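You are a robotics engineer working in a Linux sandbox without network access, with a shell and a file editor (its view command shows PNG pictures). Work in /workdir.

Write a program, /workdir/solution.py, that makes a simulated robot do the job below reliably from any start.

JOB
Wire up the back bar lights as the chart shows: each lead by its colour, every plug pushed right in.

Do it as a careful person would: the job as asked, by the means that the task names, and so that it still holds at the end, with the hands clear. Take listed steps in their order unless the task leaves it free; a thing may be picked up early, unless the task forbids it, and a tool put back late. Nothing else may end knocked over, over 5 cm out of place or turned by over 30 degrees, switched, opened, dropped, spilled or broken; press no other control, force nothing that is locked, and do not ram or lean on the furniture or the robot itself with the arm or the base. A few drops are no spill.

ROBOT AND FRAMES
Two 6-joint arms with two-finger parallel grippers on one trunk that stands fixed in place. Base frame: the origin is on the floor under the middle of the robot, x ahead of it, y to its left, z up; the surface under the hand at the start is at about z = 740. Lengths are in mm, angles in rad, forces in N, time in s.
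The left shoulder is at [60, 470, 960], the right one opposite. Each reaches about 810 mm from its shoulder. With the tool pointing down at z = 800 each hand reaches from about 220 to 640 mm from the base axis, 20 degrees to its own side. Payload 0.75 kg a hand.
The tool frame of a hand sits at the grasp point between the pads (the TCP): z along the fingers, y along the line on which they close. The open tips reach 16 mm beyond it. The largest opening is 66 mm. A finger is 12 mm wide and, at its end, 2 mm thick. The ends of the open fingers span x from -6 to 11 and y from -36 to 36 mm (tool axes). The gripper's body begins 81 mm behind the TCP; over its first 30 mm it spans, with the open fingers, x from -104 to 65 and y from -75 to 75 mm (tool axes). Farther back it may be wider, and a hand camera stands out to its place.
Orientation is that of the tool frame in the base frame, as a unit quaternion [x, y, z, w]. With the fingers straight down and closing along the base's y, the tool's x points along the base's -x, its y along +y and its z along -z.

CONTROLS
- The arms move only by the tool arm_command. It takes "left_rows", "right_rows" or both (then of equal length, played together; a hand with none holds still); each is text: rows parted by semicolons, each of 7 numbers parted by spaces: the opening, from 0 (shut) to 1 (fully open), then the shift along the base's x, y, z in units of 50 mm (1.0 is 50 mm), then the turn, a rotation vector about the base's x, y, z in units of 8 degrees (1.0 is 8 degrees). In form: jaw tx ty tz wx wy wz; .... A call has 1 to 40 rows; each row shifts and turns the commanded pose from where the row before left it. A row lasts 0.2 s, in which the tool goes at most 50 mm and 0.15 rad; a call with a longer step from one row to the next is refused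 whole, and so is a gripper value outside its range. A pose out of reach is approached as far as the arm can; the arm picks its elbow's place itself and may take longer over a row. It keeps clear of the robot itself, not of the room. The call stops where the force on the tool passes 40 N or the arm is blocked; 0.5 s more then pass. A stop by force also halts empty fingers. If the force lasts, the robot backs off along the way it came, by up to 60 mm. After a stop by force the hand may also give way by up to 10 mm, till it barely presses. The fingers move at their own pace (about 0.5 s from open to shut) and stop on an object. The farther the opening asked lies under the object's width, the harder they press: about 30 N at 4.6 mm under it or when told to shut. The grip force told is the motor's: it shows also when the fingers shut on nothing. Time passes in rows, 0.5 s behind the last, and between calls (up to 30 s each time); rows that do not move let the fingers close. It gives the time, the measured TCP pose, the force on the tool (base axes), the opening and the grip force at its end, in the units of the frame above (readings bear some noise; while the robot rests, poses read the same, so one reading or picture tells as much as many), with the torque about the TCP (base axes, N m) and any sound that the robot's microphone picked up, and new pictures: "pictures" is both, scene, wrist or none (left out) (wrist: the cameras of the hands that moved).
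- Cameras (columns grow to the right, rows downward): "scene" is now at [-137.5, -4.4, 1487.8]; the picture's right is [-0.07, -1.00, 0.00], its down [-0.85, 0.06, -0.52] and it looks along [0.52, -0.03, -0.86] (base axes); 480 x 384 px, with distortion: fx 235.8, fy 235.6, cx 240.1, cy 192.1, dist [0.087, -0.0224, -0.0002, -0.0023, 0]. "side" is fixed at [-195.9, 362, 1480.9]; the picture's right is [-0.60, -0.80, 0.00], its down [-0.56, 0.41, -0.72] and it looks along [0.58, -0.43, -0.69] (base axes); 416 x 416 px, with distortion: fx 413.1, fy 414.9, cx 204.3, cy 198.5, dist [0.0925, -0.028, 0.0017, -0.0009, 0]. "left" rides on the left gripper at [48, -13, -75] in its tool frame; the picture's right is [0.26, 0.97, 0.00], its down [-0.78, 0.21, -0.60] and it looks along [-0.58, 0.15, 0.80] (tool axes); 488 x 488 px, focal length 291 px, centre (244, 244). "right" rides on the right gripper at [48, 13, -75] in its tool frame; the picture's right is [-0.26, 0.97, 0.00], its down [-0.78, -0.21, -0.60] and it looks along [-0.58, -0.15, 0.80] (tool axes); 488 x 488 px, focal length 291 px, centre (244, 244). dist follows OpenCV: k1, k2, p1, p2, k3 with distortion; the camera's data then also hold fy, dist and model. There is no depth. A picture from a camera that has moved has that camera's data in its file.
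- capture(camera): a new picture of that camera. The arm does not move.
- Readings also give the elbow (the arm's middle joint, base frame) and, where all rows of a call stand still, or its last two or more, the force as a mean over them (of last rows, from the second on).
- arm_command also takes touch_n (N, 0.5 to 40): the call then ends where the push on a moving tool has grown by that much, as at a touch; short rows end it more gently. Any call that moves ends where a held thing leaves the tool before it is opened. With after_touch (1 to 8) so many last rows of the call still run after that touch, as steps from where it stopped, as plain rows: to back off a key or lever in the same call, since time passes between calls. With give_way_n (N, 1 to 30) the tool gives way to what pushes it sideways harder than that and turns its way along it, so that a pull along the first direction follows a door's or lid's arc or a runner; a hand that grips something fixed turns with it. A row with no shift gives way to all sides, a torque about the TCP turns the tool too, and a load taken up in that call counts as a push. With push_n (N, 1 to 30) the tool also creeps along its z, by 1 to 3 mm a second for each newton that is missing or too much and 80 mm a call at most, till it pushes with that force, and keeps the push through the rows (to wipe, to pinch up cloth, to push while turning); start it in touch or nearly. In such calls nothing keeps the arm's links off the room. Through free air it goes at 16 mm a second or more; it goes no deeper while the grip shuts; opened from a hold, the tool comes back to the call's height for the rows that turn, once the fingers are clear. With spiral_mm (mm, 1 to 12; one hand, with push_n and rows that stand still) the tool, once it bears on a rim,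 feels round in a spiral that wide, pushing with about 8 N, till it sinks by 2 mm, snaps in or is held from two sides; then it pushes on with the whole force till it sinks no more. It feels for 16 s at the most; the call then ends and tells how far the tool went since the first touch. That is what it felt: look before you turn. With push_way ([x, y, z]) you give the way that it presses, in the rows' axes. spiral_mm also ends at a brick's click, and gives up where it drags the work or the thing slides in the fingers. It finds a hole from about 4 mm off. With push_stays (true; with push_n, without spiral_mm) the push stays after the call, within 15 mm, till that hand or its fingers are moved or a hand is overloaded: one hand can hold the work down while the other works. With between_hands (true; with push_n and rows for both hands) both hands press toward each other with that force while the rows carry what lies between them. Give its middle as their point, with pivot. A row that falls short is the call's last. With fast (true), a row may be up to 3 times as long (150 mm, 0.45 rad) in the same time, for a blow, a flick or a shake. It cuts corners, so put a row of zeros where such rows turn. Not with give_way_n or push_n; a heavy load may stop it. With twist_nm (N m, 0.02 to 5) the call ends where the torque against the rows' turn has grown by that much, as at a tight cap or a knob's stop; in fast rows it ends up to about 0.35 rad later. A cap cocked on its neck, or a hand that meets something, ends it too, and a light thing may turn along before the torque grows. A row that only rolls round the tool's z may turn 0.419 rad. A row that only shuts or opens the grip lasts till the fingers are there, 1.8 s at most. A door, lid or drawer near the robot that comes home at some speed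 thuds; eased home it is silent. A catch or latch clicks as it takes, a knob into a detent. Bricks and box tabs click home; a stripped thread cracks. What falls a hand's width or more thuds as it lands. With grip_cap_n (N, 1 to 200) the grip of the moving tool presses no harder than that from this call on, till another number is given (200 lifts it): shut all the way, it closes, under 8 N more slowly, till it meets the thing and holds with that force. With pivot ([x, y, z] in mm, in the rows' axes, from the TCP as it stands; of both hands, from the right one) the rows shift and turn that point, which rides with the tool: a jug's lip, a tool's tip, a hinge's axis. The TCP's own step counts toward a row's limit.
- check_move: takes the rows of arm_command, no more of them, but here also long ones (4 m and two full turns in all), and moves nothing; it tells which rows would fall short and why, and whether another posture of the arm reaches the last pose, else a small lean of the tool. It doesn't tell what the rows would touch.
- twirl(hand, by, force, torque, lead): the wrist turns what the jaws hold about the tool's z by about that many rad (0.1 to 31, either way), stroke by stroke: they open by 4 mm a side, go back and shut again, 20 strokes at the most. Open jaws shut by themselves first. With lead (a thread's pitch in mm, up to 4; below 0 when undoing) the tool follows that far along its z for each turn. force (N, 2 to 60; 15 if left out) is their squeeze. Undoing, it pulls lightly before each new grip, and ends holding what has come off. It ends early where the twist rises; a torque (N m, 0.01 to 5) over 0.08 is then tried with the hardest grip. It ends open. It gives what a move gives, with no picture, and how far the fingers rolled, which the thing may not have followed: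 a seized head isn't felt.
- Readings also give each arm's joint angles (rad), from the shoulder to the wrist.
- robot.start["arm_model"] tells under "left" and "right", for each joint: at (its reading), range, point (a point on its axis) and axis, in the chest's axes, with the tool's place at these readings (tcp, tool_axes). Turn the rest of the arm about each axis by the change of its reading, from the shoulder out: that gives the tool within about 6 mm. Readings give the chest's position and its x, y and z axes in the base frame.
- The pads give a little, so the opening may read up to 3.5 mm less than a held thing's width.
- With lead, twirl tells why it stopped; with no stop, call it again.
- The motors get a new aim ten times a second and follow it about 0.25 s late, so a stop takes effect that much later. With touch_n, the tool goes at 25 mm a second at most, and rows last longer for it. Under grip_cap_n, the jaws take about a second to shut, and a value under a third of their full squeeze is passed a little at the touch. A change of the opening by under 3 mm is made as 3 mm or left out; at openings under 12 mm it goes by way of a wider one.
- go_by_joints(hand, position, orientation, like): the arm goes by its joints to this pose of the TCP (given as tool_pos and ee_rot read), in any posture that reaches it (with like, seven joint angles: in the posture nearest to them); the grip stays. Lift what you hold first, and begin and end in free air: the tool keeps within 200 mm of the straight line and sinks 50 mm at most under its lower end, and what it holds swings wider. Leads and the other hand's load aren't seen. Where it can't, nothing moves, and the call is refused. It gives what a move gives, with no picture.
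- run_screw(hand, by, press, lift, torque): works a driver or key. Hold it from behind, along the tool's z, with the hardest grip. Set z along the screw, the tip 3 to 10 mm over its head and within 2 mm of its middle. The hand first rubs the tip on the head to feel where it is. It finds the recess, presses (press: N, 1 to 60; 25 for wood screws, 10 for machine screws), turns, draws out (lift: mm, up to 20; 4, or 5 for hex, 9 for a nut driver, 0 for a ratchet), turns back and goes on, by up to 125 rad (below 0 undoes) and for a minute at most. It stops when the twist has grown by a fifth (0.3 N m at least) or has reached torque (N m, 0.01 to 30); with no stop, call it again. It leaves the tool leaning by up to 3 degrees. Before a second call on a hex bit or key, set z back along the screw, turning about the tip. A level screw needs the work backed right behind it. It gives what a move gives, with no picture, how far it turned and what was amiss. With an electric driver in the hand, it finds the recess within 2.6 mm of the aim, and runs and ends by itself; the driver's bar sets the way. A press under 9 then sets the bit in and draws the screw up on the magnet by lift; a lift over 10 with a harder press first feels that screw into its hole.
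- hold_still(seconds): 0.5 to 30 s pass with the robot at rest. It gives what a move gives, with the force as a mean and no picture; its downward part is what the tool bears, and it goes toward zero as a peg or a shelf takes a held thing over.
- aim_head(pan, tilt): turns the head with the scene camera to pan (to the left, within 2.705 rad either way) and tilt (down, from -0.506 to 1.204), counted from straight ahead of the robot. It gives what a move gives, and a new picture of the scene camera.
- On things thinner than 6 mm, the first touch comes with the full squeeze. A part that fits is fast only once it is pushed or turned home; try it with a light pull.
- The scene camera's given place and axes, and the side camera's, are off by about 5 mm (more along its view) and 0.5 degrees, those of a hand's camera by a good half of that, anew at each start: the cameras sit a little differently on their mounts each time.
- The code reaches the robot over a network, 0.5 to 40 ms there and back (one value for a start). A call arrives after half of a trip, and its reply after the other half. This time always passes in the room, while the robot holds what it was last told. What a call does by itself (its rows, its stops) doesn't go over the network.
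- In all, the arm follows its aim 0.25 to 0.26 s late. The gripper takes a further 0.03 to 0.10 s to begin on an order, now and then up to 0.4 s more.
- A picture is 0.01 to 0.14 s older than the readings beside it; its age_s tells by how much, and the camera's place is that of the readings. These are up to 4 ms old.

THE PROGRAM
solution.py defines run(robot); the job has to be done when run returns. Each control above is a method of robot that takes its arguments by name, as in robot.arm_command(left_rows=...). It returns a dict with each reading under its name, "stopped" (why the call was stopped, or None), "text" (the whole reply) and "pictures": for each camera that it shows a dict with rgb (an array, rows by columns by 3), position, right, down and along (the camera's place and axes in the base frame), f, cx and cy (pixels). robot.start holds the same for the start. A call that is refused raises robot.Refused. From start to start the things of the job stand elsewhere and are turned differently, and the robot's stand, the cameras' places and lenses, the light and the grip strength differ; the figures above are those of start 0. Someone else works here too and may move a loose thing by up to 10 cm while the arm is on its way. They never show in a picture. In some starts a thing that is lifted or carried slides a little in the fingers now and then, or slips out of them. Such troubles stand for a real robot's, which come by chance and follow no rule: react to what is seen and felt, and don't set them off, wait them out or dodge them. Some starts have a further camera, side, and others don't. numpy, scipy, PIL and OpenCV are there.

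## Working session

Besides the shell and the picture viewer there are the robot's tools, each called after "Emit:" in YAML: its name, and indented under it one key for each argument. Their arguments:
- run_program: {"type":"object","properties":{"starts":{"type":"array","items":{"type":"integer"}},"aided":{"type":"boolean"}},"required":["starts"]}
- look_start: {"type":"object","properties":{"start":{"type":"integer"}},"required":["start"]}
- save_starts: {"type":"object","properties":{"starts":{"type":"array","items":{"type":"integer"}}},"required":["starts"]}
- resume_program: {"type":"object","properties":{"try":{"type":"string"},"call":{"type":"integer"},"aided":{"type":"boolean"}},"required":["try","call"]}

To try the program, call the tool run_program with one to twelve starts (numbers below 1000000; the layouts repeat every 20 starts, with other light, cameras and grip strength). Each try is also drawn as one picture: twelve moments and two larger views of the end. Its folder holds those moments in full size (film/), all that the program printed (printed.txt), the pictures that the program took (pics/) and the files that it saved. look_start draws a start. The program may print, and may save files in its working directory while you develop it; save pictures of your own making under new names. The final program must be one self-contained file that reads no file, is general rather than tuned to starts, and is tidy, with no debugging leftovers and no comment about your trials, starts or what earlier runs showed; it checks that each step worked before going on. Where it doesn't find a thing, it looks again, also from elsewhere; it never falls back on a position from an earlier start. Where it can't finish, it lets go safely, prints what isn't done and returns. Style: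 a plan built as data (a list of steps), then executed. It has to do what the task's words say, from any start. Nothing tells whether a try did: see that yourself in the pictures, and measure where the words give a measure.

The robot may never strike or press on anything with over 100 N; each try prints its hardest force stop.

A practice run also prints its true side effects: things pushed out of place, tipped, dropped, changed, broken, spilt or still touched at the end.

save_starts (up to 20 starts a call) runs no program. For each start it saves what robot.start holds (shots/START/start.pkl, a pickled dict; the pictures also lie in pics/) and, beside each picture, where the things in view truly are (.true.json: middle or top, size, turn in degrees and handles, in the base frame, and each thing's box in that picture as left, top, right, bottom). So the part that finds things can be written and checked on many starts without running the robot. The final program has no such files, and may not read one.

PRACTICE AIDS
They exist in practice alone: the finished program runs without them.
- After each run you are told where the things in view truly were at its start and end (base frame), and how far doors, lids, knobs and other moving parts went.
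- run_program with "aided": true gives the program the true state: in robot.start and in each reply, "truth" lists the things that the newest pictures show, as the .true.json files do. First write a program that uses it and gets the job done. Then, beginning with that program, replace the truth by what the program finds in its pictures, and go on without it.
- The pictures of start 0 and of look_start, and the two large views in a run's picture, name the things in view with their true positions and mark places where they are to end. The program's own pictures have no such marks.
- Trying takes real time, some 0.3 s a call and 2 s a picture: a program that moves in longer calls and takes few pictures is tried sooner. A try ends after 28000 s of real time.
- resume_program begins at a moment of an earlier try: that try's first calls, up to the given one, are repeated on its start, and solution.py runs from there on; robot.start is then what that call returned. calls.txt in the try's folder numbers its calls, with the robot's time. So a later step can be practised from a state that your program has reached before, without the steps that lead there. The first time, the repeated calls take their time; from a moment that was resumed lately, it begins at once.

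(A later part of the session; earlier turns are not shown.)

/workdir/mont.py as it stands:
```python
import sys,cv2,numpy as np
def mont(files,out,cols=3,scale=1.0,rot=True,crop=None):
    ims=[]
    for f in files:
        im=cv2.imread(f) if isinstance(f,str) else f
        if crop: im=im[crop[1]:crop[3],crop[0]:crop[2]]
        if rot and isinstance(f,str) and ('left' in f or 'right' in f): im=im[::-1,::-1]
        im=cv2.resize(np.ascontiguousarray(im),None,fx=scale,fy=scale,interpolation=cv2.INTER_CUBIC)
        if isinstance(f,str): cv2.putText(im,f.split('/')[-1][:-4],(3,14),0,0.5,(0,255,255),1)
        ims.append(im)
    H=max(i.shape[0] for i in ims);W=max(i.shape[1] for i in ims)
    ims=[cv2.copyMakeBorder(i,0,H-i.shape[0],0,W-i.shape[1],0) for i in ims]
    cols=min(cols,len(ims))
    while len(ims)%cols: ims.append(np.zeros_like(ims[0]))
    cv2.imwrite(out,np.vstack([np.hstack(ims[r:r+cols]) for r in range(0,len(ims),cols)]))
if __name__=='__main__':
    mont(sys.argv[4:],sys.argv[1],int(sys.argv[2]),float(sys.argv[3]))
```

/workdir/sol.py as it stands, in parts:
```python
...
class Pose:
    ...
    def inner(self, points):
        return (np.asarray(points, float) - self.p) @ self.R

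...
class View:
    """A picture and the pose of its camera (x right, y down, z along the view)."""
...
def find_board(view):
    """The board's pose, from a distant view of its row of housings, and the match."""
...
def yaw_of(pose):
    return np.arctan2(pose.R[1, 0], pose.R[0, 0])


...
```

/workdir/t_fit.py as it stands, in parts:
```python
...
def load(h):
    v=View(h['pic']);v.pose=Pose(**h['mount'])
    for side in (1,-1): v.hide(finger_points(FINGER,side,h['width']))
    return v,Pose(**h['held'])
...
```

```bash
cd /workdir && cat src/p6*.py src/p7*.py hooks.py
```

```text
# ---------------------------------------------------------------- the robot as a whole

TRAVEL_Z = TABLE_Z + 85
SEATED = 2.4  # a plug that seems to lack less than this is right in


class Rig:
    """Both arms and their cameras."""

    def __init__(self, robot):
        self.robot = robot
        self.calibration = Calibration({hand: Chain(robot.start, hand) for hand in HANDS},
                                       self.board_from_afar())
        self.surroundings = Surroundings(self.calibration)
        self.arms = {hand: Arm(hand, self.surroundings, robot.start) for hand in HANDS}
        self.table = {}  # the table's colour, as each hand's camera shows it
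        self.aside = set()  # the leads that wait at the far left
        self.doubtful = set()  # the sockets that may hold a plug which isn't right in
        self.reply = robot.start

    @property
    def board(self):
        return self.calibration.board

    def board_from_afar(self):
        reply = self.robot.start
        for pan, tilt in ((0, 0.85), (0.3, 0.85), (-0.3, 0.85), (None, None)):
            board, match = find_board(View(reply["pictures"]["scene"]))
            if match > 0.5:
                return board
            if pan is not None:
                reply = self.robot.aim_head(pan=pan, tilt=tilt)
        raise Trouble("the board isn't in sight")

    def send(self, rows, look=False, **options):
        """Plays rows for one or both arms, then rests. Tells why they were cut short, if so."""
        count = max(map(len, rows.values())) + 1
        rows = {arm: own + arm.rest(count - len(own)) for arm, own in rows.items()}
        for first in range(0, count, 40):
            texts = {f"{arm.hand}_rows": row_text(own[first:first + 40]) for arm, own in rows.items()}
            pictures = "wrist" if look and first + 40 >= count else "none"
            try:
                self.reply = self.robot.arm_command(**texts, pictures=pictures, **options)
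            except self.robot.Refused as refusal:
                return str(refusal)
            for arm in self.arms.values():
                arm.read(self.reply)
            if self.reply["stopped"]:
                return self.reply["stopped"]
        return None

    def move(self, paths, look=False):
        """Takes arms along their poses and checks that they got there."""
        stopped = self.send({arm: arm.rows(poses) for arm, poses in paths.items()}, look)
        if stopped:
            raise Trouble(f"a move was cut short: {stopped}")
        for arm, poses in paths.items():
            if poses and np.linalg.norm(arm.tool.p - poses[-1].p) > 35:
                raise Trouble(f"the {arm.hand} hand didn't get where it was sent")

    def set_fingers(self, arm, opening):
        """Eases the fingertips off what they press on, and opens or shuts them."""
        ease = arm.chain.give(arm.q, EZ * max(arm.force[2] - 8, 0))
        rows = [arm.row(ease[:3], ease[3:])]
        arm.opening = opening
        if self.send({arm: rows + arm.rest(4)}):
            self.send({arm: arm.rest(4)})

    def view(self, arm):
        """The arm's newest picture, placed by the board's marks in it."""
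        pictures = self.reply.get("pictures") or {}
        if arm.hand not in pictures:
            pictures = self.robot.capture(camera=arm.hand)["pictures"]
        view = View(pictures[arm.hand])
        self.calibration.hide_fingers(view, arm.hand, arm.width)
        unhidden = view.clear.copy()
        if arm.held is not None:
            for part in (BODY, PIN):
                view.hide(arm.held.outer(part), self.calibration.mount(arm.hand))
        view.marks = self.calibration.see_board(view, arm.hand, arm.q)
        view.clear = unhidden
        for other in self.others(arm):
            view.hide(other.tool.outer(np.vstack([HAND_BODY, finger_skins(other.width)])))
        return view

    def evidence(self, arm, view):
        """The maps of the leads' colours in a picture."""
        colour = table_colour(view, self.board)
        if colour is not None:
            self.table[arm.hand] = colour
        return lead_evidence(view, self.table[arm.hand])

    def table_view(self, arm):
        """The arm's newest picture without the board and the plugs in it, and its evidence."""
        view = self.view(arm)
        hide_board(view, self.board)
        for socket in self.surroundings.plugged:
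            view.hide(seat(self.board, socket).outer(SURROUND))
        return view, self.evidence(arm, view)

    def others(self, arm):
        return [other for other in self.arms.values() if other is not arm]

    def parking(self, arm):
        return Pose([290, 380 * arm.side, TABLE_Z + 200], tool_axes(0))

    def park(self, *arms):
        away = [arm for arm in arms if np.linalg.norm(arm.tool.p - self.parking(arm).p) > 70]
        if away:
            self.move({arm: arm.route(self.parking(arm), TRAVEL_Z) for arm in away})

    def look_from(self, arm, pose, height=TRAVEL_Z):
        """Takes one hand to a pose, or as near as it reaches, for a picture."""
        while arm.slack(pose) < 15 and distance(pose.p, self.parking(arm).p) > 20:
            pose = pose.shifted(20 * unit(self.parking(arm).p - pose.p))
        self.park(*self.others(arm))
        arm.opening = FULL_WIDTH
        self.move({arm: arm.route(pose, height)}, look=True)

    def calibrate(self):
        """Each hand looks at its own fingers and at the board from several sides."""
        tour = [(-130, 250, 170, 0, 10, 0), (-120, 190, 150, 0, 15, 0), (-90, 320, 90, 0, 15, 0),
                (-110, 330, 90, -70, 15, 0), (-140, 270, 100, -40, 20, 0), (-110, 220, 85, 0, 25, 18),
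                (-110, 220, 85, 0, 20, -18), (-130, 180, 100, 40, 15, 0), (-100, 170, 90, 0, 25, 0)]
        unseen = list(self.arms.values())
        for height, yaw in ((130, -1.2), (100, 1.2), (90, 0.0)):
            if unseen:
                self.move({arm: arm.route(Pose([270, 260 * arm.side, TABLE_Z + height], tool_axes(yaw * arm.side)),
                                          TRAVEL_Z) for arm in unseen}, look=True)
                unseen = [arm for arm in unseen if not self.calibration.see_fingers(
                    View(self.reply["pictures"][arm.hand]), arm.hand, arm.width)]
        for back in (0, 30, -15):
            for x, y, z, *angles in tour:
                poses = {arm: Pose([self.board.p[0] + x - back, (y + back) * arm.side, TABLE_Z + z],
                                   tool_axes(*np.radians(angles) * [arm.side, 1, arm.side]))
                         for arm in self.arms.values()}
                paths = {arm: arm.route(pose, TRAVEL_Z) for arm, pose in poses.items() if arm.slack(pose) > 15}
                if paths:
                    self.move(paths, look=True)
                for arm in paths:
                    self.table_view(arm)
            if min(self.calibration.sightings.values()) > 3:
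                return
        raise Trouble("the hand cameras don't make out the board")

    def survey(self, colour, near_y, offset):
        """Looks over the table from above, first near a y of the board, and from places that
        are shifted along it by offset. Yields the scene after each picture."""
        scene, front = Scene(colour, self.board), self.board.p[0]
        sights = ((0, 255, 0.0, -0.05), (150, front - 150, 0.0, 0.17), (300, 290, 0.7, 0.0), (450, 290, -0.7, 0.0))
        stations = [(abs(y - near_y) + delay, y, *sight)
                    for y in (-520, -330, -110, 110, 330, 520) for delay, *sight in sights]
        for _, y, x, yaw, pitch in sorted(stations):
            arm = self.arms["left" if y > 0 else "right"]
            place = [x, self.board.p[1] + y + offset, TABLE_Z + 245]
            try:
                self.look_from(arm, Pose(place, tool_axes(-yaw * arm.side, pitch)))
            except Trouble:
                continue
            view, evidence = self.table_view(arm)
            scene.note(scene.add(view, evidence, [(PLINTH_X + front + 20) / 2, view.pose.p[1]],
                                 [(front + 20 - PLINTH_X) / 2, 260]))
            yield scene

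    def gap_in(self, arm, view, socket, colour):
        """How many mm a picture shows a plug to lack of being right in; None if there is none."""
        home = seat(self.board, socket)
        plug, score = Outline(view).in_socket(home)
        hide_board(view, self.board)
        body, tail, _ = Silhouette(view, self.evidence(arm, view)[colour], plug, 4).shares(plug)
        return -home.inner(plug.p)[0] if max(body, tail) > 0.15 and score > 0.06 else None

    def inspect(self, socket, colour):
        """Looks at a socket from ahead, and from aslant unless its plug is seen to be right in."""
        home, gap = seat(self.board, socket), None
        arm = self.arms["left" if home.p[1] > 0 else "right"]
        for yaw in (0.0, -0.7 * arm.side):
            pose = home.shifted(EZ * 62) * Pose(-22 * heading(yaw), tool_axes(yaw, 0.35))
            self.look_from(arm, pose)
            seen = self.gap_in(arm, self.view(arm), socket, colour)
            gap = gap if seen is None else seen
            if gap is not None and gap < SEATED:
                break
        return gap


# ---------------------------------------------------------------- choosing a grip

PAD_X = 3.5
PITCHES = (10, 15, 20, 25, 30, 35)


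def gripping(spot, axes, opening):
    """The tool's pose with its fingertips on the table, either side of a spot of a lead,
    and how far they reach past the lead's middle."""
    tips = np.vstack([finger_points(FINGER[:4], side, opening) for side in (1, -1)]) - [PAD_X, 0, 0]
    depth = (spot[2] - TABLE_Z + (tips @ axes[2]).min()) / axes[2, 2]
    return Pose(spot - axes @ [PAD_X, 0, depth], axes), FINGER[0, 2] - depth


def plain_grip(plug, pitch):
    return gripping(plug.outer([-3, 0, 0]), tool_axes(yaw_of(plug), np.radians(pitch)), 22)[0]


def rolled(plug, roll):
    return plug * Pose(np.zeros(3), turn(EX * np.radians(roll)))


def plain_hold(pitch):
    lying = plug_pose([0, 0, TABLE_Z + PLUG_RADIUS], 0)
    return plain_grip(lying, pitch).inverse() * lying


def tail_hold(pitch):
    """A plug's pose in fingers that shut on its tail, just behind its body."""
    held = plain_hold(pitch) * Pose([0, 0, 2.5])
    x, _, z = held.inner(np.linspace(FINGER[1], FINGER[4], 40)).T
    return held * Pose([x[z < PLUG_RADIUS].max() + PLUG_FRONT + 1.5, 0, 0])


def way_in(arm, board, socket, held):
    """The cost and the roll of the best way to plug in what an arm holds so, if there is one."""
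    ways = []
    for roll in (0, 8, -8, 16, -16, 24, -24, 32, -32):
        poses = [rolled(seat(board, socket, gap), roll) * held.inverse() for gap in (-2, 30, 90)]
        slack = min(map(arm.slack, poses))
        if slack > 10 and arm.room(poses[0], 22) > 1.5:
            ways.append((abs(roll) / 16 + max(50 - slack, 0) / 12, roll))
    return min(ways, default=None)


def ways_in(rig, socket):
    """For each arm and pitch of its fingers that can plug in here, what that costs."""
    ways = {(arm, pitch): way_in(arm, rig.board, socket, plain_hold(pitch))
            for arm, pitch in product(rig.arms.values(), PITCHES)}
    return {(arm, pitch): way[0] + abs(pitch - 20) / 20 for (arm, pitch), way in ways.items() if way}


class Spot:
    """A place by which to take a lead: on a plug, or behind it on the cord. It is tidy if
    other leads leave the plug free, or nearly so where some leniency is given."""

    def __init__(self, scene, plug, pose, behind, leniency):
        self.plug, self.pose, self.behind = plug, pose, behind
        self.on_plug = behind < PLUG_FRONT
        self.radius = PLUG_RADIUS if self.on_plug else CORD_RADIUS
        self.opening = 2 * self.radius + 9
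        lanes = np.r_[-1, 1][:, None] * (self.radius + np.arange(1, 10, 2))
        footprints = np.array([box(np.arange(-8, 9, 2), lanes.ravel(), [z - self.radius]) for z in (2.5, 7, 12)])
        self.clutter = scene.crowded(pose.outer(footprints)).any(0).mean()
        beneath = box(np.arange(-22, 23, 2), (-8, 8), [-4])[None]
        self.tidy = (self.on_plug and self.clutter < 0.04 + 0.08 * leniency
                     and scene.crowded(plug.outer(beneath)).sum() < 2 + 6 * leniency)
        self.cost = 12 * np.sqrt(self.clutter) + (abs(behind - 3) / 5 if self.on_plug else 4 + behind / 40)


def spots_of(scene, plug, score, leniency):
    places = scene.follow_cord(plug, 150)[::2]
    if score > 0.4:
        places += [(plug * Pose([-behind, 0, 0]), behind) for behind in (3, 7, -1, 10, -5, -9)]
    return [Spot(scene, plug, pose, behind, leniency) for pose, behind in places]


class Grip:
    """An arm's way to take a spot. One that is fit takes the plug straight to its socket;
    any other lays it down in a better place first."""

    def __init__(self, arm, spot, pitch, roll, turned, ways):
        self.arm, self.spot, self.pitch, self.roll = arm, spot, pitch, roll
        yaw = yaw_of(spot.pose) + turned
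        axes = tool_axes(yaw, np.radians(pitch), np.radians(roll))
        self.tool, first_bite = gripping(spot.pose.p, axes, spot.opening)
        self.down = tool_axes(yaw, 0, np.radians(roll))[:, 2]
        self.axes_in_hand = tool_axes(turned, np.radians(pitch)).T
        self.fit = (spot.tidy and not turned and abs(roll) <= 10 and -2 < spot.behind < 8
                    and (arm, pitch) in ways)
        self.cost = spot.cost + (roll / 16) ** 2 + (ways[arm, pitch] if self.fit else 6 + abs(pitch) / 30)
        bite = gripping(spot.pose.p, axes, 2 * spot.radius)[1]
        self.cost += max(2.5 - bite, 0) * (1 if bite > 0.5 else 10) + 2 * self.fit * max(2.8 - first_bite, 0)

    def strain(self):
        """What it costs beyond that to be short of reach or room, or to turn the plug the long
        way round; None where it can't be done."""
        slack = min(self.arm.slack(self.tool.shifted(-self.down * height)) for height in (0, 80))
        room = self.arm.room(self.tool, self.spot.opening) if slack > 6 else 0
        if room < 2.5:
            return None
        coils = self.fit and abs(self.arm.stance(self.tool)[3]) > np.pi
        return max(25 - slack, 0) / 8 + max(10 - room, 0) / 2 + 10 * coils

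    def held(self, tool):
        """Where the plug is in the hand, once it has shut with the tool at this pose."""
        miss = tool.p - self.tool.p
        miss[2] = np.clip(miss[2], -2.0 * abs(np.sin(np.radians(self.roll))), 1.2)
        spot = Pose(self.tool.p + miss, tool.R).inner(self.spot.pose.p) * [1, 0, 1]
        tilt = turn(EY * (tool.R[:, 1] @ tool.twist_to(self.tool)))
        return Pose(spot, tilt @ self.axes_in_hand) * Pose([min(self.spot.behind, 45), 0, 0])


def best_grip(arms, spots, ways, bias):
    """The cheapest grip that can be done, if any. bias(grip) adds to a grip's cost."""
    grips = []
    for arm, spot, roll in product(arms, spots, (0, 10, -10, 20, -20, 28, -28)):
        angles = [(pitch, 0) for pitch in (-20, 0, 20)] + [(pitch, np.pi) for pitch in (0, 20)]
        if spot.tidy and abs(roll) <= 10:
            angles += [(pitch, 0) for pitch in PITCHES if pitch != 20]
        grips += [Grip(arm, spot, pitch, roll, turned, ways) for pitch, turned in angles]
    best, least = None, np.inf
    for cost, grip in sorted(((grip.cost + bias(grip), grip) for grip in grips), key=lambda pair: pair[0]):
        if cost >= least:
            break
        strain = grip.strain()
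        if strain is not None and cost + strain < least:
            best, least = grip, cost + strain
    return best


def resting_place(arm, scene, takers, dislike):
    """Where the arm can lay the plug that it holds, clear of other leads and in reach of one
    of the takers. dislike(places, yaw) adds to the cost of each place."""
    board, cell = scene.board, 3.0
    corner = np.array([board.p[0], board.p[1] + TABLE_SIDE, TABLE_Z])
    cells = grid(corner, -EY * cell, -EX * cell, int(2 * TABLE_SIDE / cell), int(-TABLE_FRONT / cell))
    crowded = np.any([scene.crowded(cells + EZ * z) for z in (2.5, 8, 16, 25)], 0)
    free = cell * cv2.distanceTransform(np.uint8(~crowded), cv2.DIST_L2, 3)
    places = cells[::4, ::4].reshape(-1, 3) + EZ * (PLUG_RADIUS + 1)
    places = places[on_table(board, places, 45) & arm.may_reach(places)
                    & np.any([taker.may_reach(places) for taker, _ in takers], 0)]
    yaws = np.radians(np.arange(-170, 180, 20))
    costs = np.array([dislike(places, yaw) for yaw in yaws])
    for (cost, yaw), along in product(zip(costs, yaws), (-np.linalg.norm(arm.held.p) - 5, -5, 15)):
        points = places + along * heading(yaw)
        row, column = np.clip(np.round((corner - points) / cell).astype(int).T[:2], 0,
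                              np.array(free.shape)[:, None] - 1)
        cost += np.maximum(28 - free[row, column], 0) / 6
        cost += np.maximum(np.maximum(board.inner(points)[:, 0] + 75, 250 - points[:, 0]), 0) / 12
    for index in np.argsort(costs, axis=None)[:6000]:
        turned, place = np.unravel_index(index, costs.shape)
        plug = plug_pose(places[place], yaws[turned])
        tool = plug * arm.held.inverse()
        if (np.isfinite(costs[turned, place]) and min(arm.slack(tool.shifted(EZ * z)) for z in (0, 80)) > 12
                and any(taker.slack(plain_grip(plug, pitch)) > 35 for taker, pitch in takers)
                and abs(arm.stance(tool)[3] - arm.stance(arm.tool)[3]) < 2.6 and arm.room(tool) > 12):
            return plug
    return None




# ================= development hooks
import sys, time, traceback
sys.path.insert(0,'/workdir')
from devlog import Proxy, extra
np.set_printoptions(precision=1,suppress=True,linewidth=190)
_R=[None];SAVE=[True]
def say(*a): print('%3d'%len(_R[0].log),*a)
def P(p): return '(%.0f,%.0f,%.0f°)'%(p.p[0],p.p[1],np.degrees(yaw_of(p)))
def G(g): return '%s behind %d pitch %d roll %d%s %s clutter %.2f cost %.1f plug %s'%(g.arm.hand,g.spot.behind,g.pitch,g.roll,' rev' if g.axes_in_hand[1,1]<0 else '','FIT' if g.fit else 'relay',g.spot.clutter,g.cost,P(g.spot.plug))
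def draw(view,poses,name,crop=None):
    if not SAVE[0]: return
    im=cv2.resize(np.uint8(np.clip(255*(view.rgb[:,:,::-1]/255)**.75,0,255)),None,fx=2,fy=2,interpolation=cv2.INTER_CUBIC)
    for pose,c in zip(poses,((0,255,0),(255,0,255),(255,255,0))*9):
        for part in (BODY,TAIL): cv2.polylines(im,[cv2.convexHull(np.int32(np.clip((view.project(pose.outer(part))*2+.5),-999,2000)*16))],True,c,1,cv2.LINE_AA,4)
    im=im[::-1,::-1]
    cv2.imwrite('%03d_%s.jpg'%(len(_R[0].log),name),im if crop is None else im[crop])
def mosaic(scene,name,marks=()):
    if not SAVE[0]: return
    x0,y0=scene.board.p[:2]+[60,660]
    pts=grid([x0,y0,TABLE_Z+2.5],-EY,-EX,1240,345);tot=0;W=1e-6
    for v,_,_ in scene.looks:
        im,seen=v.sample(pts);w=(seen+1e-5*(np.abs(v.project(pts)-244).max(-1)<243))*(300/distance(pts,v.pose.p))**10;tot=tot+im*w[...,None];W=W+w
    im=np.uint8(np.clip(255*((tot/W[...,None])[...,::-1]/255)**.8,0,255)).copy();px=lambda p:(int(y0-p[1]),int(x0-p[0]))
    for p,s in scene.plugs:
        cv2.circle(im,px(p.outer([30,0,0])),3,(0,255,0),1);cv2.putText(im,'%.2f'%s,px(p.p+[14,0,0]),0,.4,(0,255,0))
    for p in marks: cv2.arrowedLine(im,px(p.outer([-10,0,0])),px(p.outer([10,0,0])),(255,0,255),1,tipLength=.3)
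    cv2.imwrite('%03d_%s.jpg'%(len(_R[0].log),name),im)
def wrapm(cls,name,after=None,before=None):
    f=getattr(cls,name)
    def g(self,*a,**k):
        if before: before(self,*a,**k)
        t=time.process_time()
        try: r=f(self,*a,**k)
        except Trouble as e:
            if not getattr(e,'said',0): say('TROUBLE in',name,':',str(e)[:110]);e.said=1
            raise
        if after: after(self,r,time.process_time()-t,*a,**k)
        return r
    setattr(cls,name,g)
wrapm(Rig,'calibrate',lambda s,r,t:say('board',s.board.p,s.calibration.sightings))
wrapm(Handling,'find',lambda s,r,t:(say('find %d'%len(s.scene.looks),[P(p)+'%.2f/%.2f'%(k,c) for k,p,c in r]),mosaic(s.scene,'survey')))
wrapm(Rig,'send',lambda s,r,t,*a,**k:r and say('STOP',r[:110]))
wrapm(Handling,'carry_out',None,lambda s:say('=====',s.colour,getattr(s,'socket','aside'),{(a.hand[0],p):round(float(c),1) for (a,p),c in sorted(s.ways.items(),key=lambda x:x[1])[:3]}) if getattr(s,'socket',0) not in s.plugged else 0)
wrapm(PlugIn,'attempt');wrapm(SetAside,'attempt');wrapm(Handling,'lay_down');wrapm(Handling,'release');wrapm(Rig,'inspect')
wrapm(Handling,'choose',lambda s,r,t,*a:say('choose %.0fs'%t,G(r)))
def _ci(s,r,t,*a):
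    say('close_in %.0fs'%t,G(r),[round(c,2) for p,c in s.scene.plugs if distance(p.p,r.spot.plug.p)<1]);draw(s.scene.looks[-1][0],[r.spot.plug],'hover')
wrapm(Handling,'close_in',_ci)
wrapm(Handling,'take',lambda s,r,t,g:say('take w',g.arm.width,'N',_R[0].last[g.arm.hand+'_finger_force'],'miss',_miss[0]))
_held=Grip.held;_miss=[0]
def held(s,tool):
    _miss[0]=(tool.p-s.tool.p)@s.spot.pose.R;return _held(s,tool)
Grip.held=held
_rp=resting_place
def resting_place(arm,scene,*a):
    t=time.process_time();r=_rp(arm,scene,*a);say('rest at %.0fs'%(time.process_time()-t),r and P(r));mosaic(scene,'rest',[r] if r else []);return r
_fit=[None];_sh=[None]
wrapm(Outline,'fit',lambda s,r,t,g,*a:_fit.__setitem__(0,(s.view,g,*r)))
wrapm(Silhouette,'shares',lambda s,r,t,p:_sh.__setitem__(0,np.round(np.array(r)*100).astype(int)))
def _ch(s,r,t,arm):
    v,g,p,sc=_fit[0];say('hold',r,g.inner(p.p),'pitch %.1f'%np.degrees(turn_vector(g.R.T@p.R))[1],'%.2f'%sc,_sh[0],'w',arm.width,'tip',arm.held.inner([PAD_X,0,16.1])[::2],'roll',s.roll);draw(v,[g,p],'hold',np.s_[300:740,280:700])
wrapm(PlugIn,'check_hold',_ch)
def _gi(s,r,t,arm,view,socket,colour):
    v,g,p,sc=_fit[0];say('gap',socket,r if r is None else round(r,1),g.inner(p.p),'%.2f'%sc,_sh[0],view.marks);draw(v,[p],'gap')
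wrapm(Rig,'gap_in',_gi)
wrapm(PlugIn,'line_up');wrapm(PlugIn,'press_home',None,lambda s,g:say('PRESS HOME',g))
_cur=[None]
def _tr(s,r,t,*a,**k):
    if _cur[0]:
        c,arm,tr=_cur[0];tr.append('%.1f/%.0f,%.0f%s'%((arm.tool.p-c.at(arm,0).p)[0],-arm.force[0],arm.force[1],'*' if s.reply.get('heard') else ''))
wrapm(Rig,'send',_tr)
_push=PlugIn.push
def push(s,arm,**k):
    _cur[0]=(s,arm,[]);say('push from',arm.tool.p-s.at(arm,0).p,arm.force,'w',arm.width)
    try: r=_push(s,arm,**k)
    finally: tr=_cur[0][2];_cur[0]=None
    say('   ','SNAP' if '*' in ''.join(tr) else 'NOSNAP',r,' '.join(tr));return r
PlugIn.push=push
_run=run
def run(robot):
    sys.stdout=open('out.txt','w',buffering=1);_R[0]=Proxy(robot);t=time.time()
    try: _run(_R[0])
    except Exception: traceback.print_exc(file=sys.stdout)
    say('END real %.0f cpu %.0f'%(time.time()-t,time.process_time()))
```

```bash
cd /workdir && ls runs/013_start16 | head -80 && grep -n "=====\|find\|TROUBLE\|gap\|choose" runs/013_start16/out.txt | head -60
```

```text
014_survey.jpg
016_hover.jpg
019_rest.jpg
025_survey.jpg
029_survey.jpg
031_hover.jpg
034_rest.jpg
040_survey.jpg
075_survey.jpg
077_hover.jpg
081_hold.jpg
094_gap.jpg
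097_survey.jpg
099_hover.jpg
1003_gap.jpg
1004_gap.jpg
1005_gap.jpg
1019_gap.jpg
1026_survey.jpg
1031_hover.jpg
1034_rest.jpg
103_hold.jpg
118_gap.jpg
119_gap.jpg
120_gap.jpg
1304_gap.jpg
1305_gap.jpg
1307_gap.jpg
1308_gap.jpg
1310_gap.jpg
1311_gap.jpg
1312_gap.jpg
1313_gap.jpg
1314_gap.jpg
1315_gap.jpg
1316_gap.jpg
1318_gap.jpg
1319_gap.jpg
134_gap.jpg
138_survey.jpg
140_hover.jpg
144_hold.jpg
160_gap.jpg
161_gap.jpg
162_gap.jpg
176_gap.jpg
2087_gap.jpg
2088_gap.jpg
2100_gap.jpg
2101_gap.jpg
2102_gap.jpg
2114_gap.jpg
2115_gap.jpg
2116_gap.jpg
2118_gap.jpg
2119_gap.jpg
2121_gap.jpg
2122_gap.jpg
2123_gap.jpg
2124_gap.jpg
2125_gap.jpg
2126_gap.jpg
213_survey.jpg
554_survey.jpg
556_hover.jpg
559_rest.jpg
564_survey.jpg
566_hover.jpg
570_hold.jpg
584_gap.jpg
585_gap.jpg
586_gap.jpg
598_gap.jpg
599_survey.jpg
601_hover.jpg
605_hold.jpg
618_gap.jpg
619_gap.jpg
620_gap.jpg
633_gap.jpg
2:  9 ===== black aside {}
3: 14 find 4 ['(432,472,94°)0.86/0.86', '(449,199,-86°)0.39/0.84']
4: 14 choose 0s left behind 3 pitch 0 roll 0 relay clutter 0.00 cost 6.0 plug (432,472,94°)
8: 25 find 2 ['(456,674,89°)0.81/0.81', '(449,403,-91°)0.06/0.51']
9: 25 ===== white aside {}
10: 29 find 4 ['(473,47,82°)0.78/0.78']
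11: 29 choose 0s left behind 3 pitch 0 roll 10 rev relay clutter 0.00 cost 6.4 plug (473,47,82°)
15: 40 find 2 ['(357,694,91°)0.91/0.91']
16: 40 ===== yellow shelf light {('r', 30): 1.4, ('r', 35): 1.4, ('r', 25): 1.4}
17: 75 find 24 ['(316,362,93°)0.51/0.96']
18: 75 choose 0s left behind 3 pitch 30 roll 0 FIT clutter 0.00 cost 4.4 plug (316,362,93°)
24: 94 gap shelf light -2.8 [2.8 0.6 0. ] 0.07 [19 32  3] 3
25: 94 ===== red menu light {('r', 20): 0.0, ('r', 15): 0.2, ('r', 25): 0.2}
26: 97 find 2 ['(418,-111,-87°)0.89/0.89']
27: 97 choose 0s right behind 3 pitch 20 roll 0 FIT clutter 0.00 cost 0.0 plug (418,-111,-87°)
33:118 gap menu light 4.7 [-4.7 -0.  -0.1] 0.27 [ 58  87 -46] 4
34:118 TROUBLE in attempt : the red plug isn't right in
35:119 gap menu light 5.0 [-5.   0.2  0.2] 0.26 [ 62  89 -50] 3
36:120 gap menu light 4.8 [-4.8  0.2 -0.2] 0.30 [ 65  85 -55] 3
40:134 gap menu light -0.0 [ 0.   0.  -0.2] 0.25 [ 37  80 -31] 2
41:134 ===== blue till light {('r', 15): 0.2, ('r', 10): 0.5, ('r', 20): 0.5}
42:138 find 4 ['(323,-241,-95°)0.73/0.73']
43:138 choose 0s right behind 3 pitch 15 roll 0 FIT clutter 0.00 cost 0.2 plug (323,-241,-95°)
49:160 gap till light 4.2 [-4.2  0.2 -0.1] 0.26 [ 61  80 -49] 3
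50:160 TROUBLE in attempt : the blue plug isn't right in
51:161 gap till light 4.3 [-4.3  0.2  0. ] 0.26 [ 56  77 -48] 2
52:162 gap till light 4.3 [-4.3  0.3  0. ] 0.27 [ 61  75 -54] 3
56:176 gap till light 0.5 [-0.5  0.2  0.2] 0.24 [ 37  77 -32] 2
57:176 ===== yellow splitter C {('l', 30): 1.3, ('l', 25): 1.3, ('l', 35): 1.4}
58:213 find 24 ['(397,-20,171°)0.37/0.37']
59:213 TROUBLE in choose : the yellow lead can't be gripped
60:249 TROUBLE in find : no yellow plug is in sight
61:288 TROUBLE in find : no yellow plug is in sight
62:325 TROUBLE in find : no yellow plug is in sight
63:364 TROUBLE in find : no yellow plug is in sight
64:401 TROUBLE in find : no yellow plug is in sight
65:440 TROUBLE in find : no yellow plug is in sight
66:477 TROUBLE in find : no yellow plug is in sight
67:516 TROUBLE in find : no yellow plug is in sight
68:553 TROUBLE in find : no yellow plug is in sight
70:553 ===== blue splitter B {('l', 25): 0.2, ('l', 20): 0.3, ('l', 30): 0.5}
71:554 find 1 ['(363,180,86°)0.84/0.84']
72:554 choose 0s left behind 30 pitch 0 roll 0 relay clutter 0.00 cost 10.8 plug (363,180,86°)
76:564 find 1 ['(433,178,82°)0.82/0.82']
77:564 choose 0s left behind 3 pitch 25 roll 0 FIT clutter 0.00 cost 0.2 plug (433,178,82°)
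83:584 gap splitter B 3.6 [-3.6 -0.3 -0.2] 0.32 [ 49  83 -46] 3
84:584 TROUBLE in attempt : the blue plug isn't right in
85:585 gap splitter B 3.6 [-3.6 -0.3 -0.1] 0.34 [ 62  81 -51] 9
86:586 gap splitter B 3.8 [-3.8 -0.2  0.1] 0.33 [ 61  78 -53] 8
90:598 gap splitter B 0.7 [-0.7 -0.5 -0.2] 0.26 [ 36  63 -31] 3
91:598 ===== red splitter A {('l', 20): 0.0, ('l', 15): 0.2, ('l', 25): 0.2}
92:599 find 1 ['(395,247,81°)0.89/0.89']
93:599 choose 0s left behind 3 pitch 20 roll 0 FIT clutter 0.00 cost 0.0 plug (395,247,81°)
99:618 gap splitter A 4.2 [-4.2 -0.5  0.2] 0.32 [ 58  85 -46] 4
100:618 TROUBLE in attempt : the red plug isn't right in
101:619 gap splitter A 3.8 [-3.8 -0.3 -0.2] 0.32 [ 61  84 -49] 8
102:620 gap splitter A 4.3 [-4.3 -0.5  0.3] 0.34 [ 67  81 -56] 9
106:633 gap splitter A 1.2 [-1.2 -0.7  0.2] 0.23 [ 38  79 -32] 3
107:633 ===== black aside {}
108:635 find 2 ['(456,676,90°)0.80/0.80']
```

View /workdir/runs/013_start16/075_survey.jpg

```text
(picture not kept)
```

```bash
cd /workdir && ls shots | tr '\n' ' '; ls shots/16; python3 - <<'E'
import json,glob
d=json.load(open(glob.glob('shots/16/**/*scene*.true.json',recursive=True)[0]))
print(json.dumps(d)[:2500])
E
cat t_lay.py | head -40
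```

```text
0 1 10 11 12 13 14 15 16 17 18 19 2 3 4 5 6 7 8 9 pics
start.pkl
{"time_s": 0.0, "things": [{"name": "black lead", "centre": [450.0, 332.0, 743.0], "corners": [[456.0, 217.0, 746.0], [456.0, 217.0, 746.0], [444.0, 448.0, 746.0], [444.0, 448.0, 746.0]], "top_z": 747.0, "box": [201, 148, 244, 159]}, {"name": "black plug", "centre": [443.0, 469.0, 746.0], "size": [13.0, 13.0, 46.0], "yaw": 2.0, "tilt": 90, "foot_top_z": [739.0, 754.0], "box": [192, 145, 201, 149]}, {"name": "black plug", "centre": [457.0, 196.0, 746.0], "size": [13.0, 13.0, 46.0], "yaw": 4.0, "tilt": 90, "foot_top_z": [739.0, 754.0], "box": [244, 157, 253, 161]}, {"name": "white lead", "centre": [459.0, -89.0, 743.0], "corners": [[444.0, -204.0, 746.0], [475.0, 26.0, 746.0], [475.0, 26.0, 746.0], [444.0, -204.0, 746.0]], "top_z": 747.0, "box": [284, 165, 331, 184]}, {"name": "white plug", "centre": [478.0, 46.0, 746.0], "size": [13.0, 13.0, 46.0], "yaw": -8.0, "tilt": 90, "foot_top_z": [739.0, 754.0], "box": [274, 161, 284, 165]}, {"name": "white plug", "centre": [441.0, -225.0, 746.0], "size": [13.0, 13.0, 46.0], "yaw": -7.0, "tilt": 90, "foot_top_z": [739.0, 754.0], "box": [331, 183, 342, 187]}, {"name": "red lead", "centre": [413.0, 121.0, 743.0], "corners": [[420.0, -95.0, 746.0], [420.0, -95.0, 746.0], [406.0, 337.0, 746.0], [406.0, 337.0, 746.0]], "top_z": 747.0, "box": [219, 159, 306, 181]}, {"name": "red plug", "centre": [405.0, 357.0, 746.0], "size": [13.0, 13.0, 46.0], "yaw": -2.0, "tilt": 90, "foot_top_z": [740.0, 753.0], "box": [209, 156, 219, 160]}, {"name": "red plug", "centre": [420.0, -116.0, 746.0], "size": [13.0, 13.0, 46.0], "yaw": 4.0, "tilt": 90, "foot_top_z": [740.0, 753.0], "box": [306, 180, 316, 184]}, {"name": "blue lead", "centre": [352.0, 12.0, 743.0], "corners": [[326.0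, -223.0, 746.0], [377.0, 247.0, 746.0], [377.0, 247.0, 746.0], [326.0, -223.0, 746.0]], "top_z": 747.0, "box": [233, 168, 333, 207]}, {"name": "blue plug", "centre": [380.0, 267.0, 746.0], "size": [13.0, 13.0, 46.0], "yaw": -29.0, "tilt": 90, "foot_top_z": [740.0, 753.0], "box": [226, 165, 234, 169]}, {"name": "blue plug", "centre": [324.0, -243.0, 746.0], "size": [13.0, 13.0, 46.0], "yaw": 3.0, "tilt": 90, "foot_top_z": [740.0, 753.0], "box": [333, 206, 344, 212]}, {"name": "yellow lead", "centre": [325.0, 165.0, 744.0], "corners": [[287.0, -4.0, 747.0], [326.0, 340.0, 746.0], [326.0, 340.0, 746.0], [287.0, -4.0, 747.0]], "top_z": 747.0, "box": [211, 171, 280, 199]}, {"name": "yellow plug", "centre": [325.0, 361.0, 746.0], "size": [13.0, 13.0, 46.0], "yaw": -178
import pickle,json,numpy as np,cv2,sol as S
from mont import mont
ims=[]
for k in range(20):
    st=pickle.load(open(f'shots/{k}/start.pkl','rb'));v=S.View(st['pictures']['scene']);b,_=S.find_board(v)
    pts=S.grid([b.p[0]+40,b.p[1]+520,743],-S.EY*2,-S.EX*2,520,170)
    im,_=v.sample(pts);im=np.uint8(np.clip(im[:,:,::-1]*1.15,0,255)).copy()
    cv2.putText(im,'%d x%d y%d'%(k,b.p[0],b.p[1]),(2,14),0,.5,(0,255,255),1)
    for n,(d,y,_) in S.SOCKETS.items(): cv2.circle(im,(int((520-y)/2),20),2,(0,255,0),-1)
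    ims.append(im)
mont(ims,'v/a.jpg',3,1.0)
```

```bash
cd /workdir && sed -n 16,24p runs/013_start16/out.txt | cut -c1-400; cat t_pic.py; cat summ.py
```

```text
 40 ===== yellow shelf light {('r', 30): 1.4, ('r', 35): 1.4, ('r', 25): 1.4}
 75 find 24 ['(316,362,93°)0.51/0.96']
 75 choose 0s left behind 3 pitch 30 roll 0 FIT clutter 0.00 cost 4.4 plug (316,362,93°)
 77 close_in 1s left behind 3 pitch 30 roll 0 FIT clutter 0.00 cost 4.4 plug (317,360,92°) [0.94]
 80 take w 11.5 N 32.3 miss [1.1 0.5 0.3]
 81 hold True [ 1.9  0.2 -0.9] pitch -0.9 0.24 [ 76  84 -46] w 11.5 tip [-1.6 -2.5] roll -24
 83 push from [-3.8  0.4 -0.4] [-9.5 13.2  3.4] w 11.5
 92     NOSNAP True -1.8/9,13 -1.5/10,12 -0.8/10,13 0.6/11,14 3.0/12,14 4.4/7,3 5.0/15,17 7.3/20,19 7.2/-6,-9
 94 gap shelf light -2.8 [2.8 0.6 0. ] 0.07 [19 32  3] 3
import sys; sys.path.insert(0,'/workdir')
from devlog import *
from mont import mont
st,L=load(sys.argv[1]);L=[l for l in L if l[0]=='call']
ims=[]
for i in map(int,sys.argv[2:]):
    r=unpack(L[i-1][3])
    for c,p in (r.get('pictures') or {}).items():
        im=np.uint8(255*(p['rgb'][::-1,::-1,::-1]/255)**.75).copy();cv2.putText(im,'%d %s'%(i,c),(3,14),0,.5,(0,255,255));ims.append(im)
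mont(ims,'v/p.png',3 if len(ims)!=4 else 2)
import sys,glob,re
for d in sorted(glob.glob('runs/%s_*'%sys.argv[1]),key=lambda d:int(d.split('start')[1])):
    L=open(d+'/out.txt').read().split('\n');steps=[];an=[];cur=None;F=[]
    for l in L:
        w=l.split()
        if '=====' in l: cur=[w[2][:3]+'-'+(''.join(l.split('=====')[1].split('{')[0].split()[1:]).replace('splitter','').replace('light','')[:7]),0];steps.append(cur)
        if ' take w' in l: cur[1]+=1
        m=re.search(r'gap .* (None|-?\d+\.\d) \[',l)
        if 'SNAP' in l:
            F.append(max(int(x) for x in re.findall(r'/(-?\d+),',l.split('*')[0])))
        if any(k in l for k in('TROUBLE','STOP','NOSNAP','hold False','PRESS','Error','Not done','Left for','Stopped','REFUSED')) or (m and (m[1]=='None' or float(m[1])>1.4)):
            an.append('    '+re.sub(r' +',' ',l).replace('the force on the tool passed its limit','force').replace('stopped in ','').split('(the read')[0].split('; the comm')[0][:130]+' <'+(cur[0] if cur else '')+'>')
    print(d[5:],L[-3][:40],'|',L[-2],'| maxF',max(F or [0]),'|',' '.join('%s:%d'%tuple(s) for s in steps if s[1]>1))
    print('\n'.join(an[:int(sys.argv[2]) if len(sys.argv)>2 else 8])) if an else 0
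```

```bash
cd /workdir && python3 - <<'E'
import json,glob,pickle,numpy as np,sol as S
for k in range(20):
    f=sorted(glob.glob(f'shots/{k}/**/*scene*.true.json',recursive=True))[0]
    T=json.load(open(f))['things']
    st=pickle.load(open(f'shots/{k}/start.pkl','rb'));b,_=S.find_board(S.View(st['pictures']['scene']))
    P=[(b.inner(t['centre']),t) for t in T if t['name'].endswith('plug')]
    P.sort(key=lambda x:x[0][0])
    print(k,'board %.0f %.0f %.1f°'%(b.p[0],b.p[1],np.degrees(S.yaw_of(b))),len(P),' '.join('%s(%.0f,%.0f|base x%.0f z%.0f)'%(t['name'][:3],p[0],p[1],t['centre'][0],t['centre'][2]) for p,t in P[:3]),'| nearest board %.0f'%P[-1][0][0])
E
python3 t_pic.py runs/013_start16 81 83 94
```

```text
0 board 440 -3 0.0° 10 blu(-216,276|base x224 z746) blu(-184,-224|base x256 z746) yel(-161,274|base x279 z746) | nearest board -34
1 board 442 -1 -1.0° 10 yel(-228,-88|base x213 z746) yel(-214,305|base x234 z746) blu(-180,-253|base x258 z746) | nearest board -76
2 board 433 55 0.0° 10 yel(-218,-206|base x215 z746) yel(-184,186|base x249 z746) whi(-143,-79|base x290 z746) | nearest board -25
3 board 484 14 1.0° 10 yel(-131,271|base x348 z746) red(-124,-225|base x364 z747) blu(-96,297|base x383 z746) | nearest board -11
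4 board 446 55 0.0° 10 yel(-238,-100|base x208 z746) yel(-209,292|base x237 z746) whi(-161,-362|base x285 z746) | nearest board -49
5 board 522 -42 0.0° 10 yel(-204,-246|base x318 z746) yel(-177,147|base x345 z746) blu(-144,85|base x378 z746) | nearest board -13
6 board 476 8 0.0° 10 yel(-218,261|base x258 z746) yel(-217,-132|base x259 z746) blu(-211,-359|base x265 z746) | nearest board -25
7 board 445 2 0.0° 10 yel(-238,-218|base x207 z746) yel(-221,175|base x224 z746) blu(-175,-174|base x270 z746) | nearest board -35
8 board 440 7 -1.0° 10 yel(-229,157|base x214 z746) yel(-224,-236|base x212 z746) bla(-221,29|base x219 z750) | nearest board -28
9 board 534 2 0.0° 10 yel(-209,234|base x325 z746) yel(-199,-159|base x335 z746) blu(-125,-242|base x409 z746) | nearest board -18
10 board 526 46 1.0° 10 blu(-160,-208|base x370 z746) yel(-132,299|base x389 z746) red(-124,147|base x400 z747) | nearest board -14
11 board 431 -5 1.0° 10 blu(-212,305|base x214 z746) yel(-196,-179|base x238 z746) yel(-173,209|base x254 z746) | nearest board -25
12 board 497 -53 0.0° 10 yel(-206,136|base x291 z746) yel(-191,-257|base x306 z746) bla(-181,332|base x316 z746) | nearest board -35
13 board 431 10 -1.0° 10 yel(-246,204|base x189 z746) blu(-209,323|base x228 z746) yel(-203,-182|base x225 z746) | nearest board -19
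14 board 432 10 0.0° 10 yel(-237,-137|base x195 z746) blu(-210,-325|base x222 z746) yel(-197,252|base x235 z746) | nearest board -33
15 board 482 103 0.0° 10 yel(-194,-96|base x288 z746) blu(-150,-248|base x332 z746) blu(-149,265|base x333 z746) | nearest board -24
16 board 527 100 1.0° 10 yel(-251,-119|base x278 z746) blu(-209,-339|base x324 z746) yel(-198,264|base x325 z746) | nearest board -50
17 board 500 -44 0.0° 10 yel(-221,206|base x279 z746) yel(-217,-187|base x283 z746) red(-173,333|base x327 z746) | nearest board -52
18 board 434 -10 1.0° 10 yel(-189,-193|base x248 z746) yel(-187,200|base x243 z746) blu(-132,352|base x295 z746) | nearest board -32
19 board 435 5 0.0° 10 yel(-227,-132|base x208 z746) yel(-171,257|base x264 z746) red(-120,319|base x315 z746) | nearest board -8
```

```bash
cd /workdir && python3 mont.py v/a.jpg 1 1.0 runs/013_start16/029_survey.jpg runs/013_start16/213_survey.jpg; ls runs/013_start16/ | grep -v "_gap\|_hover\|_hold\|_survey\|_rest"
```

```text
calls.txt
film
film.png
log.pkl
out.txt
pics
printed.txt
solution.py
```

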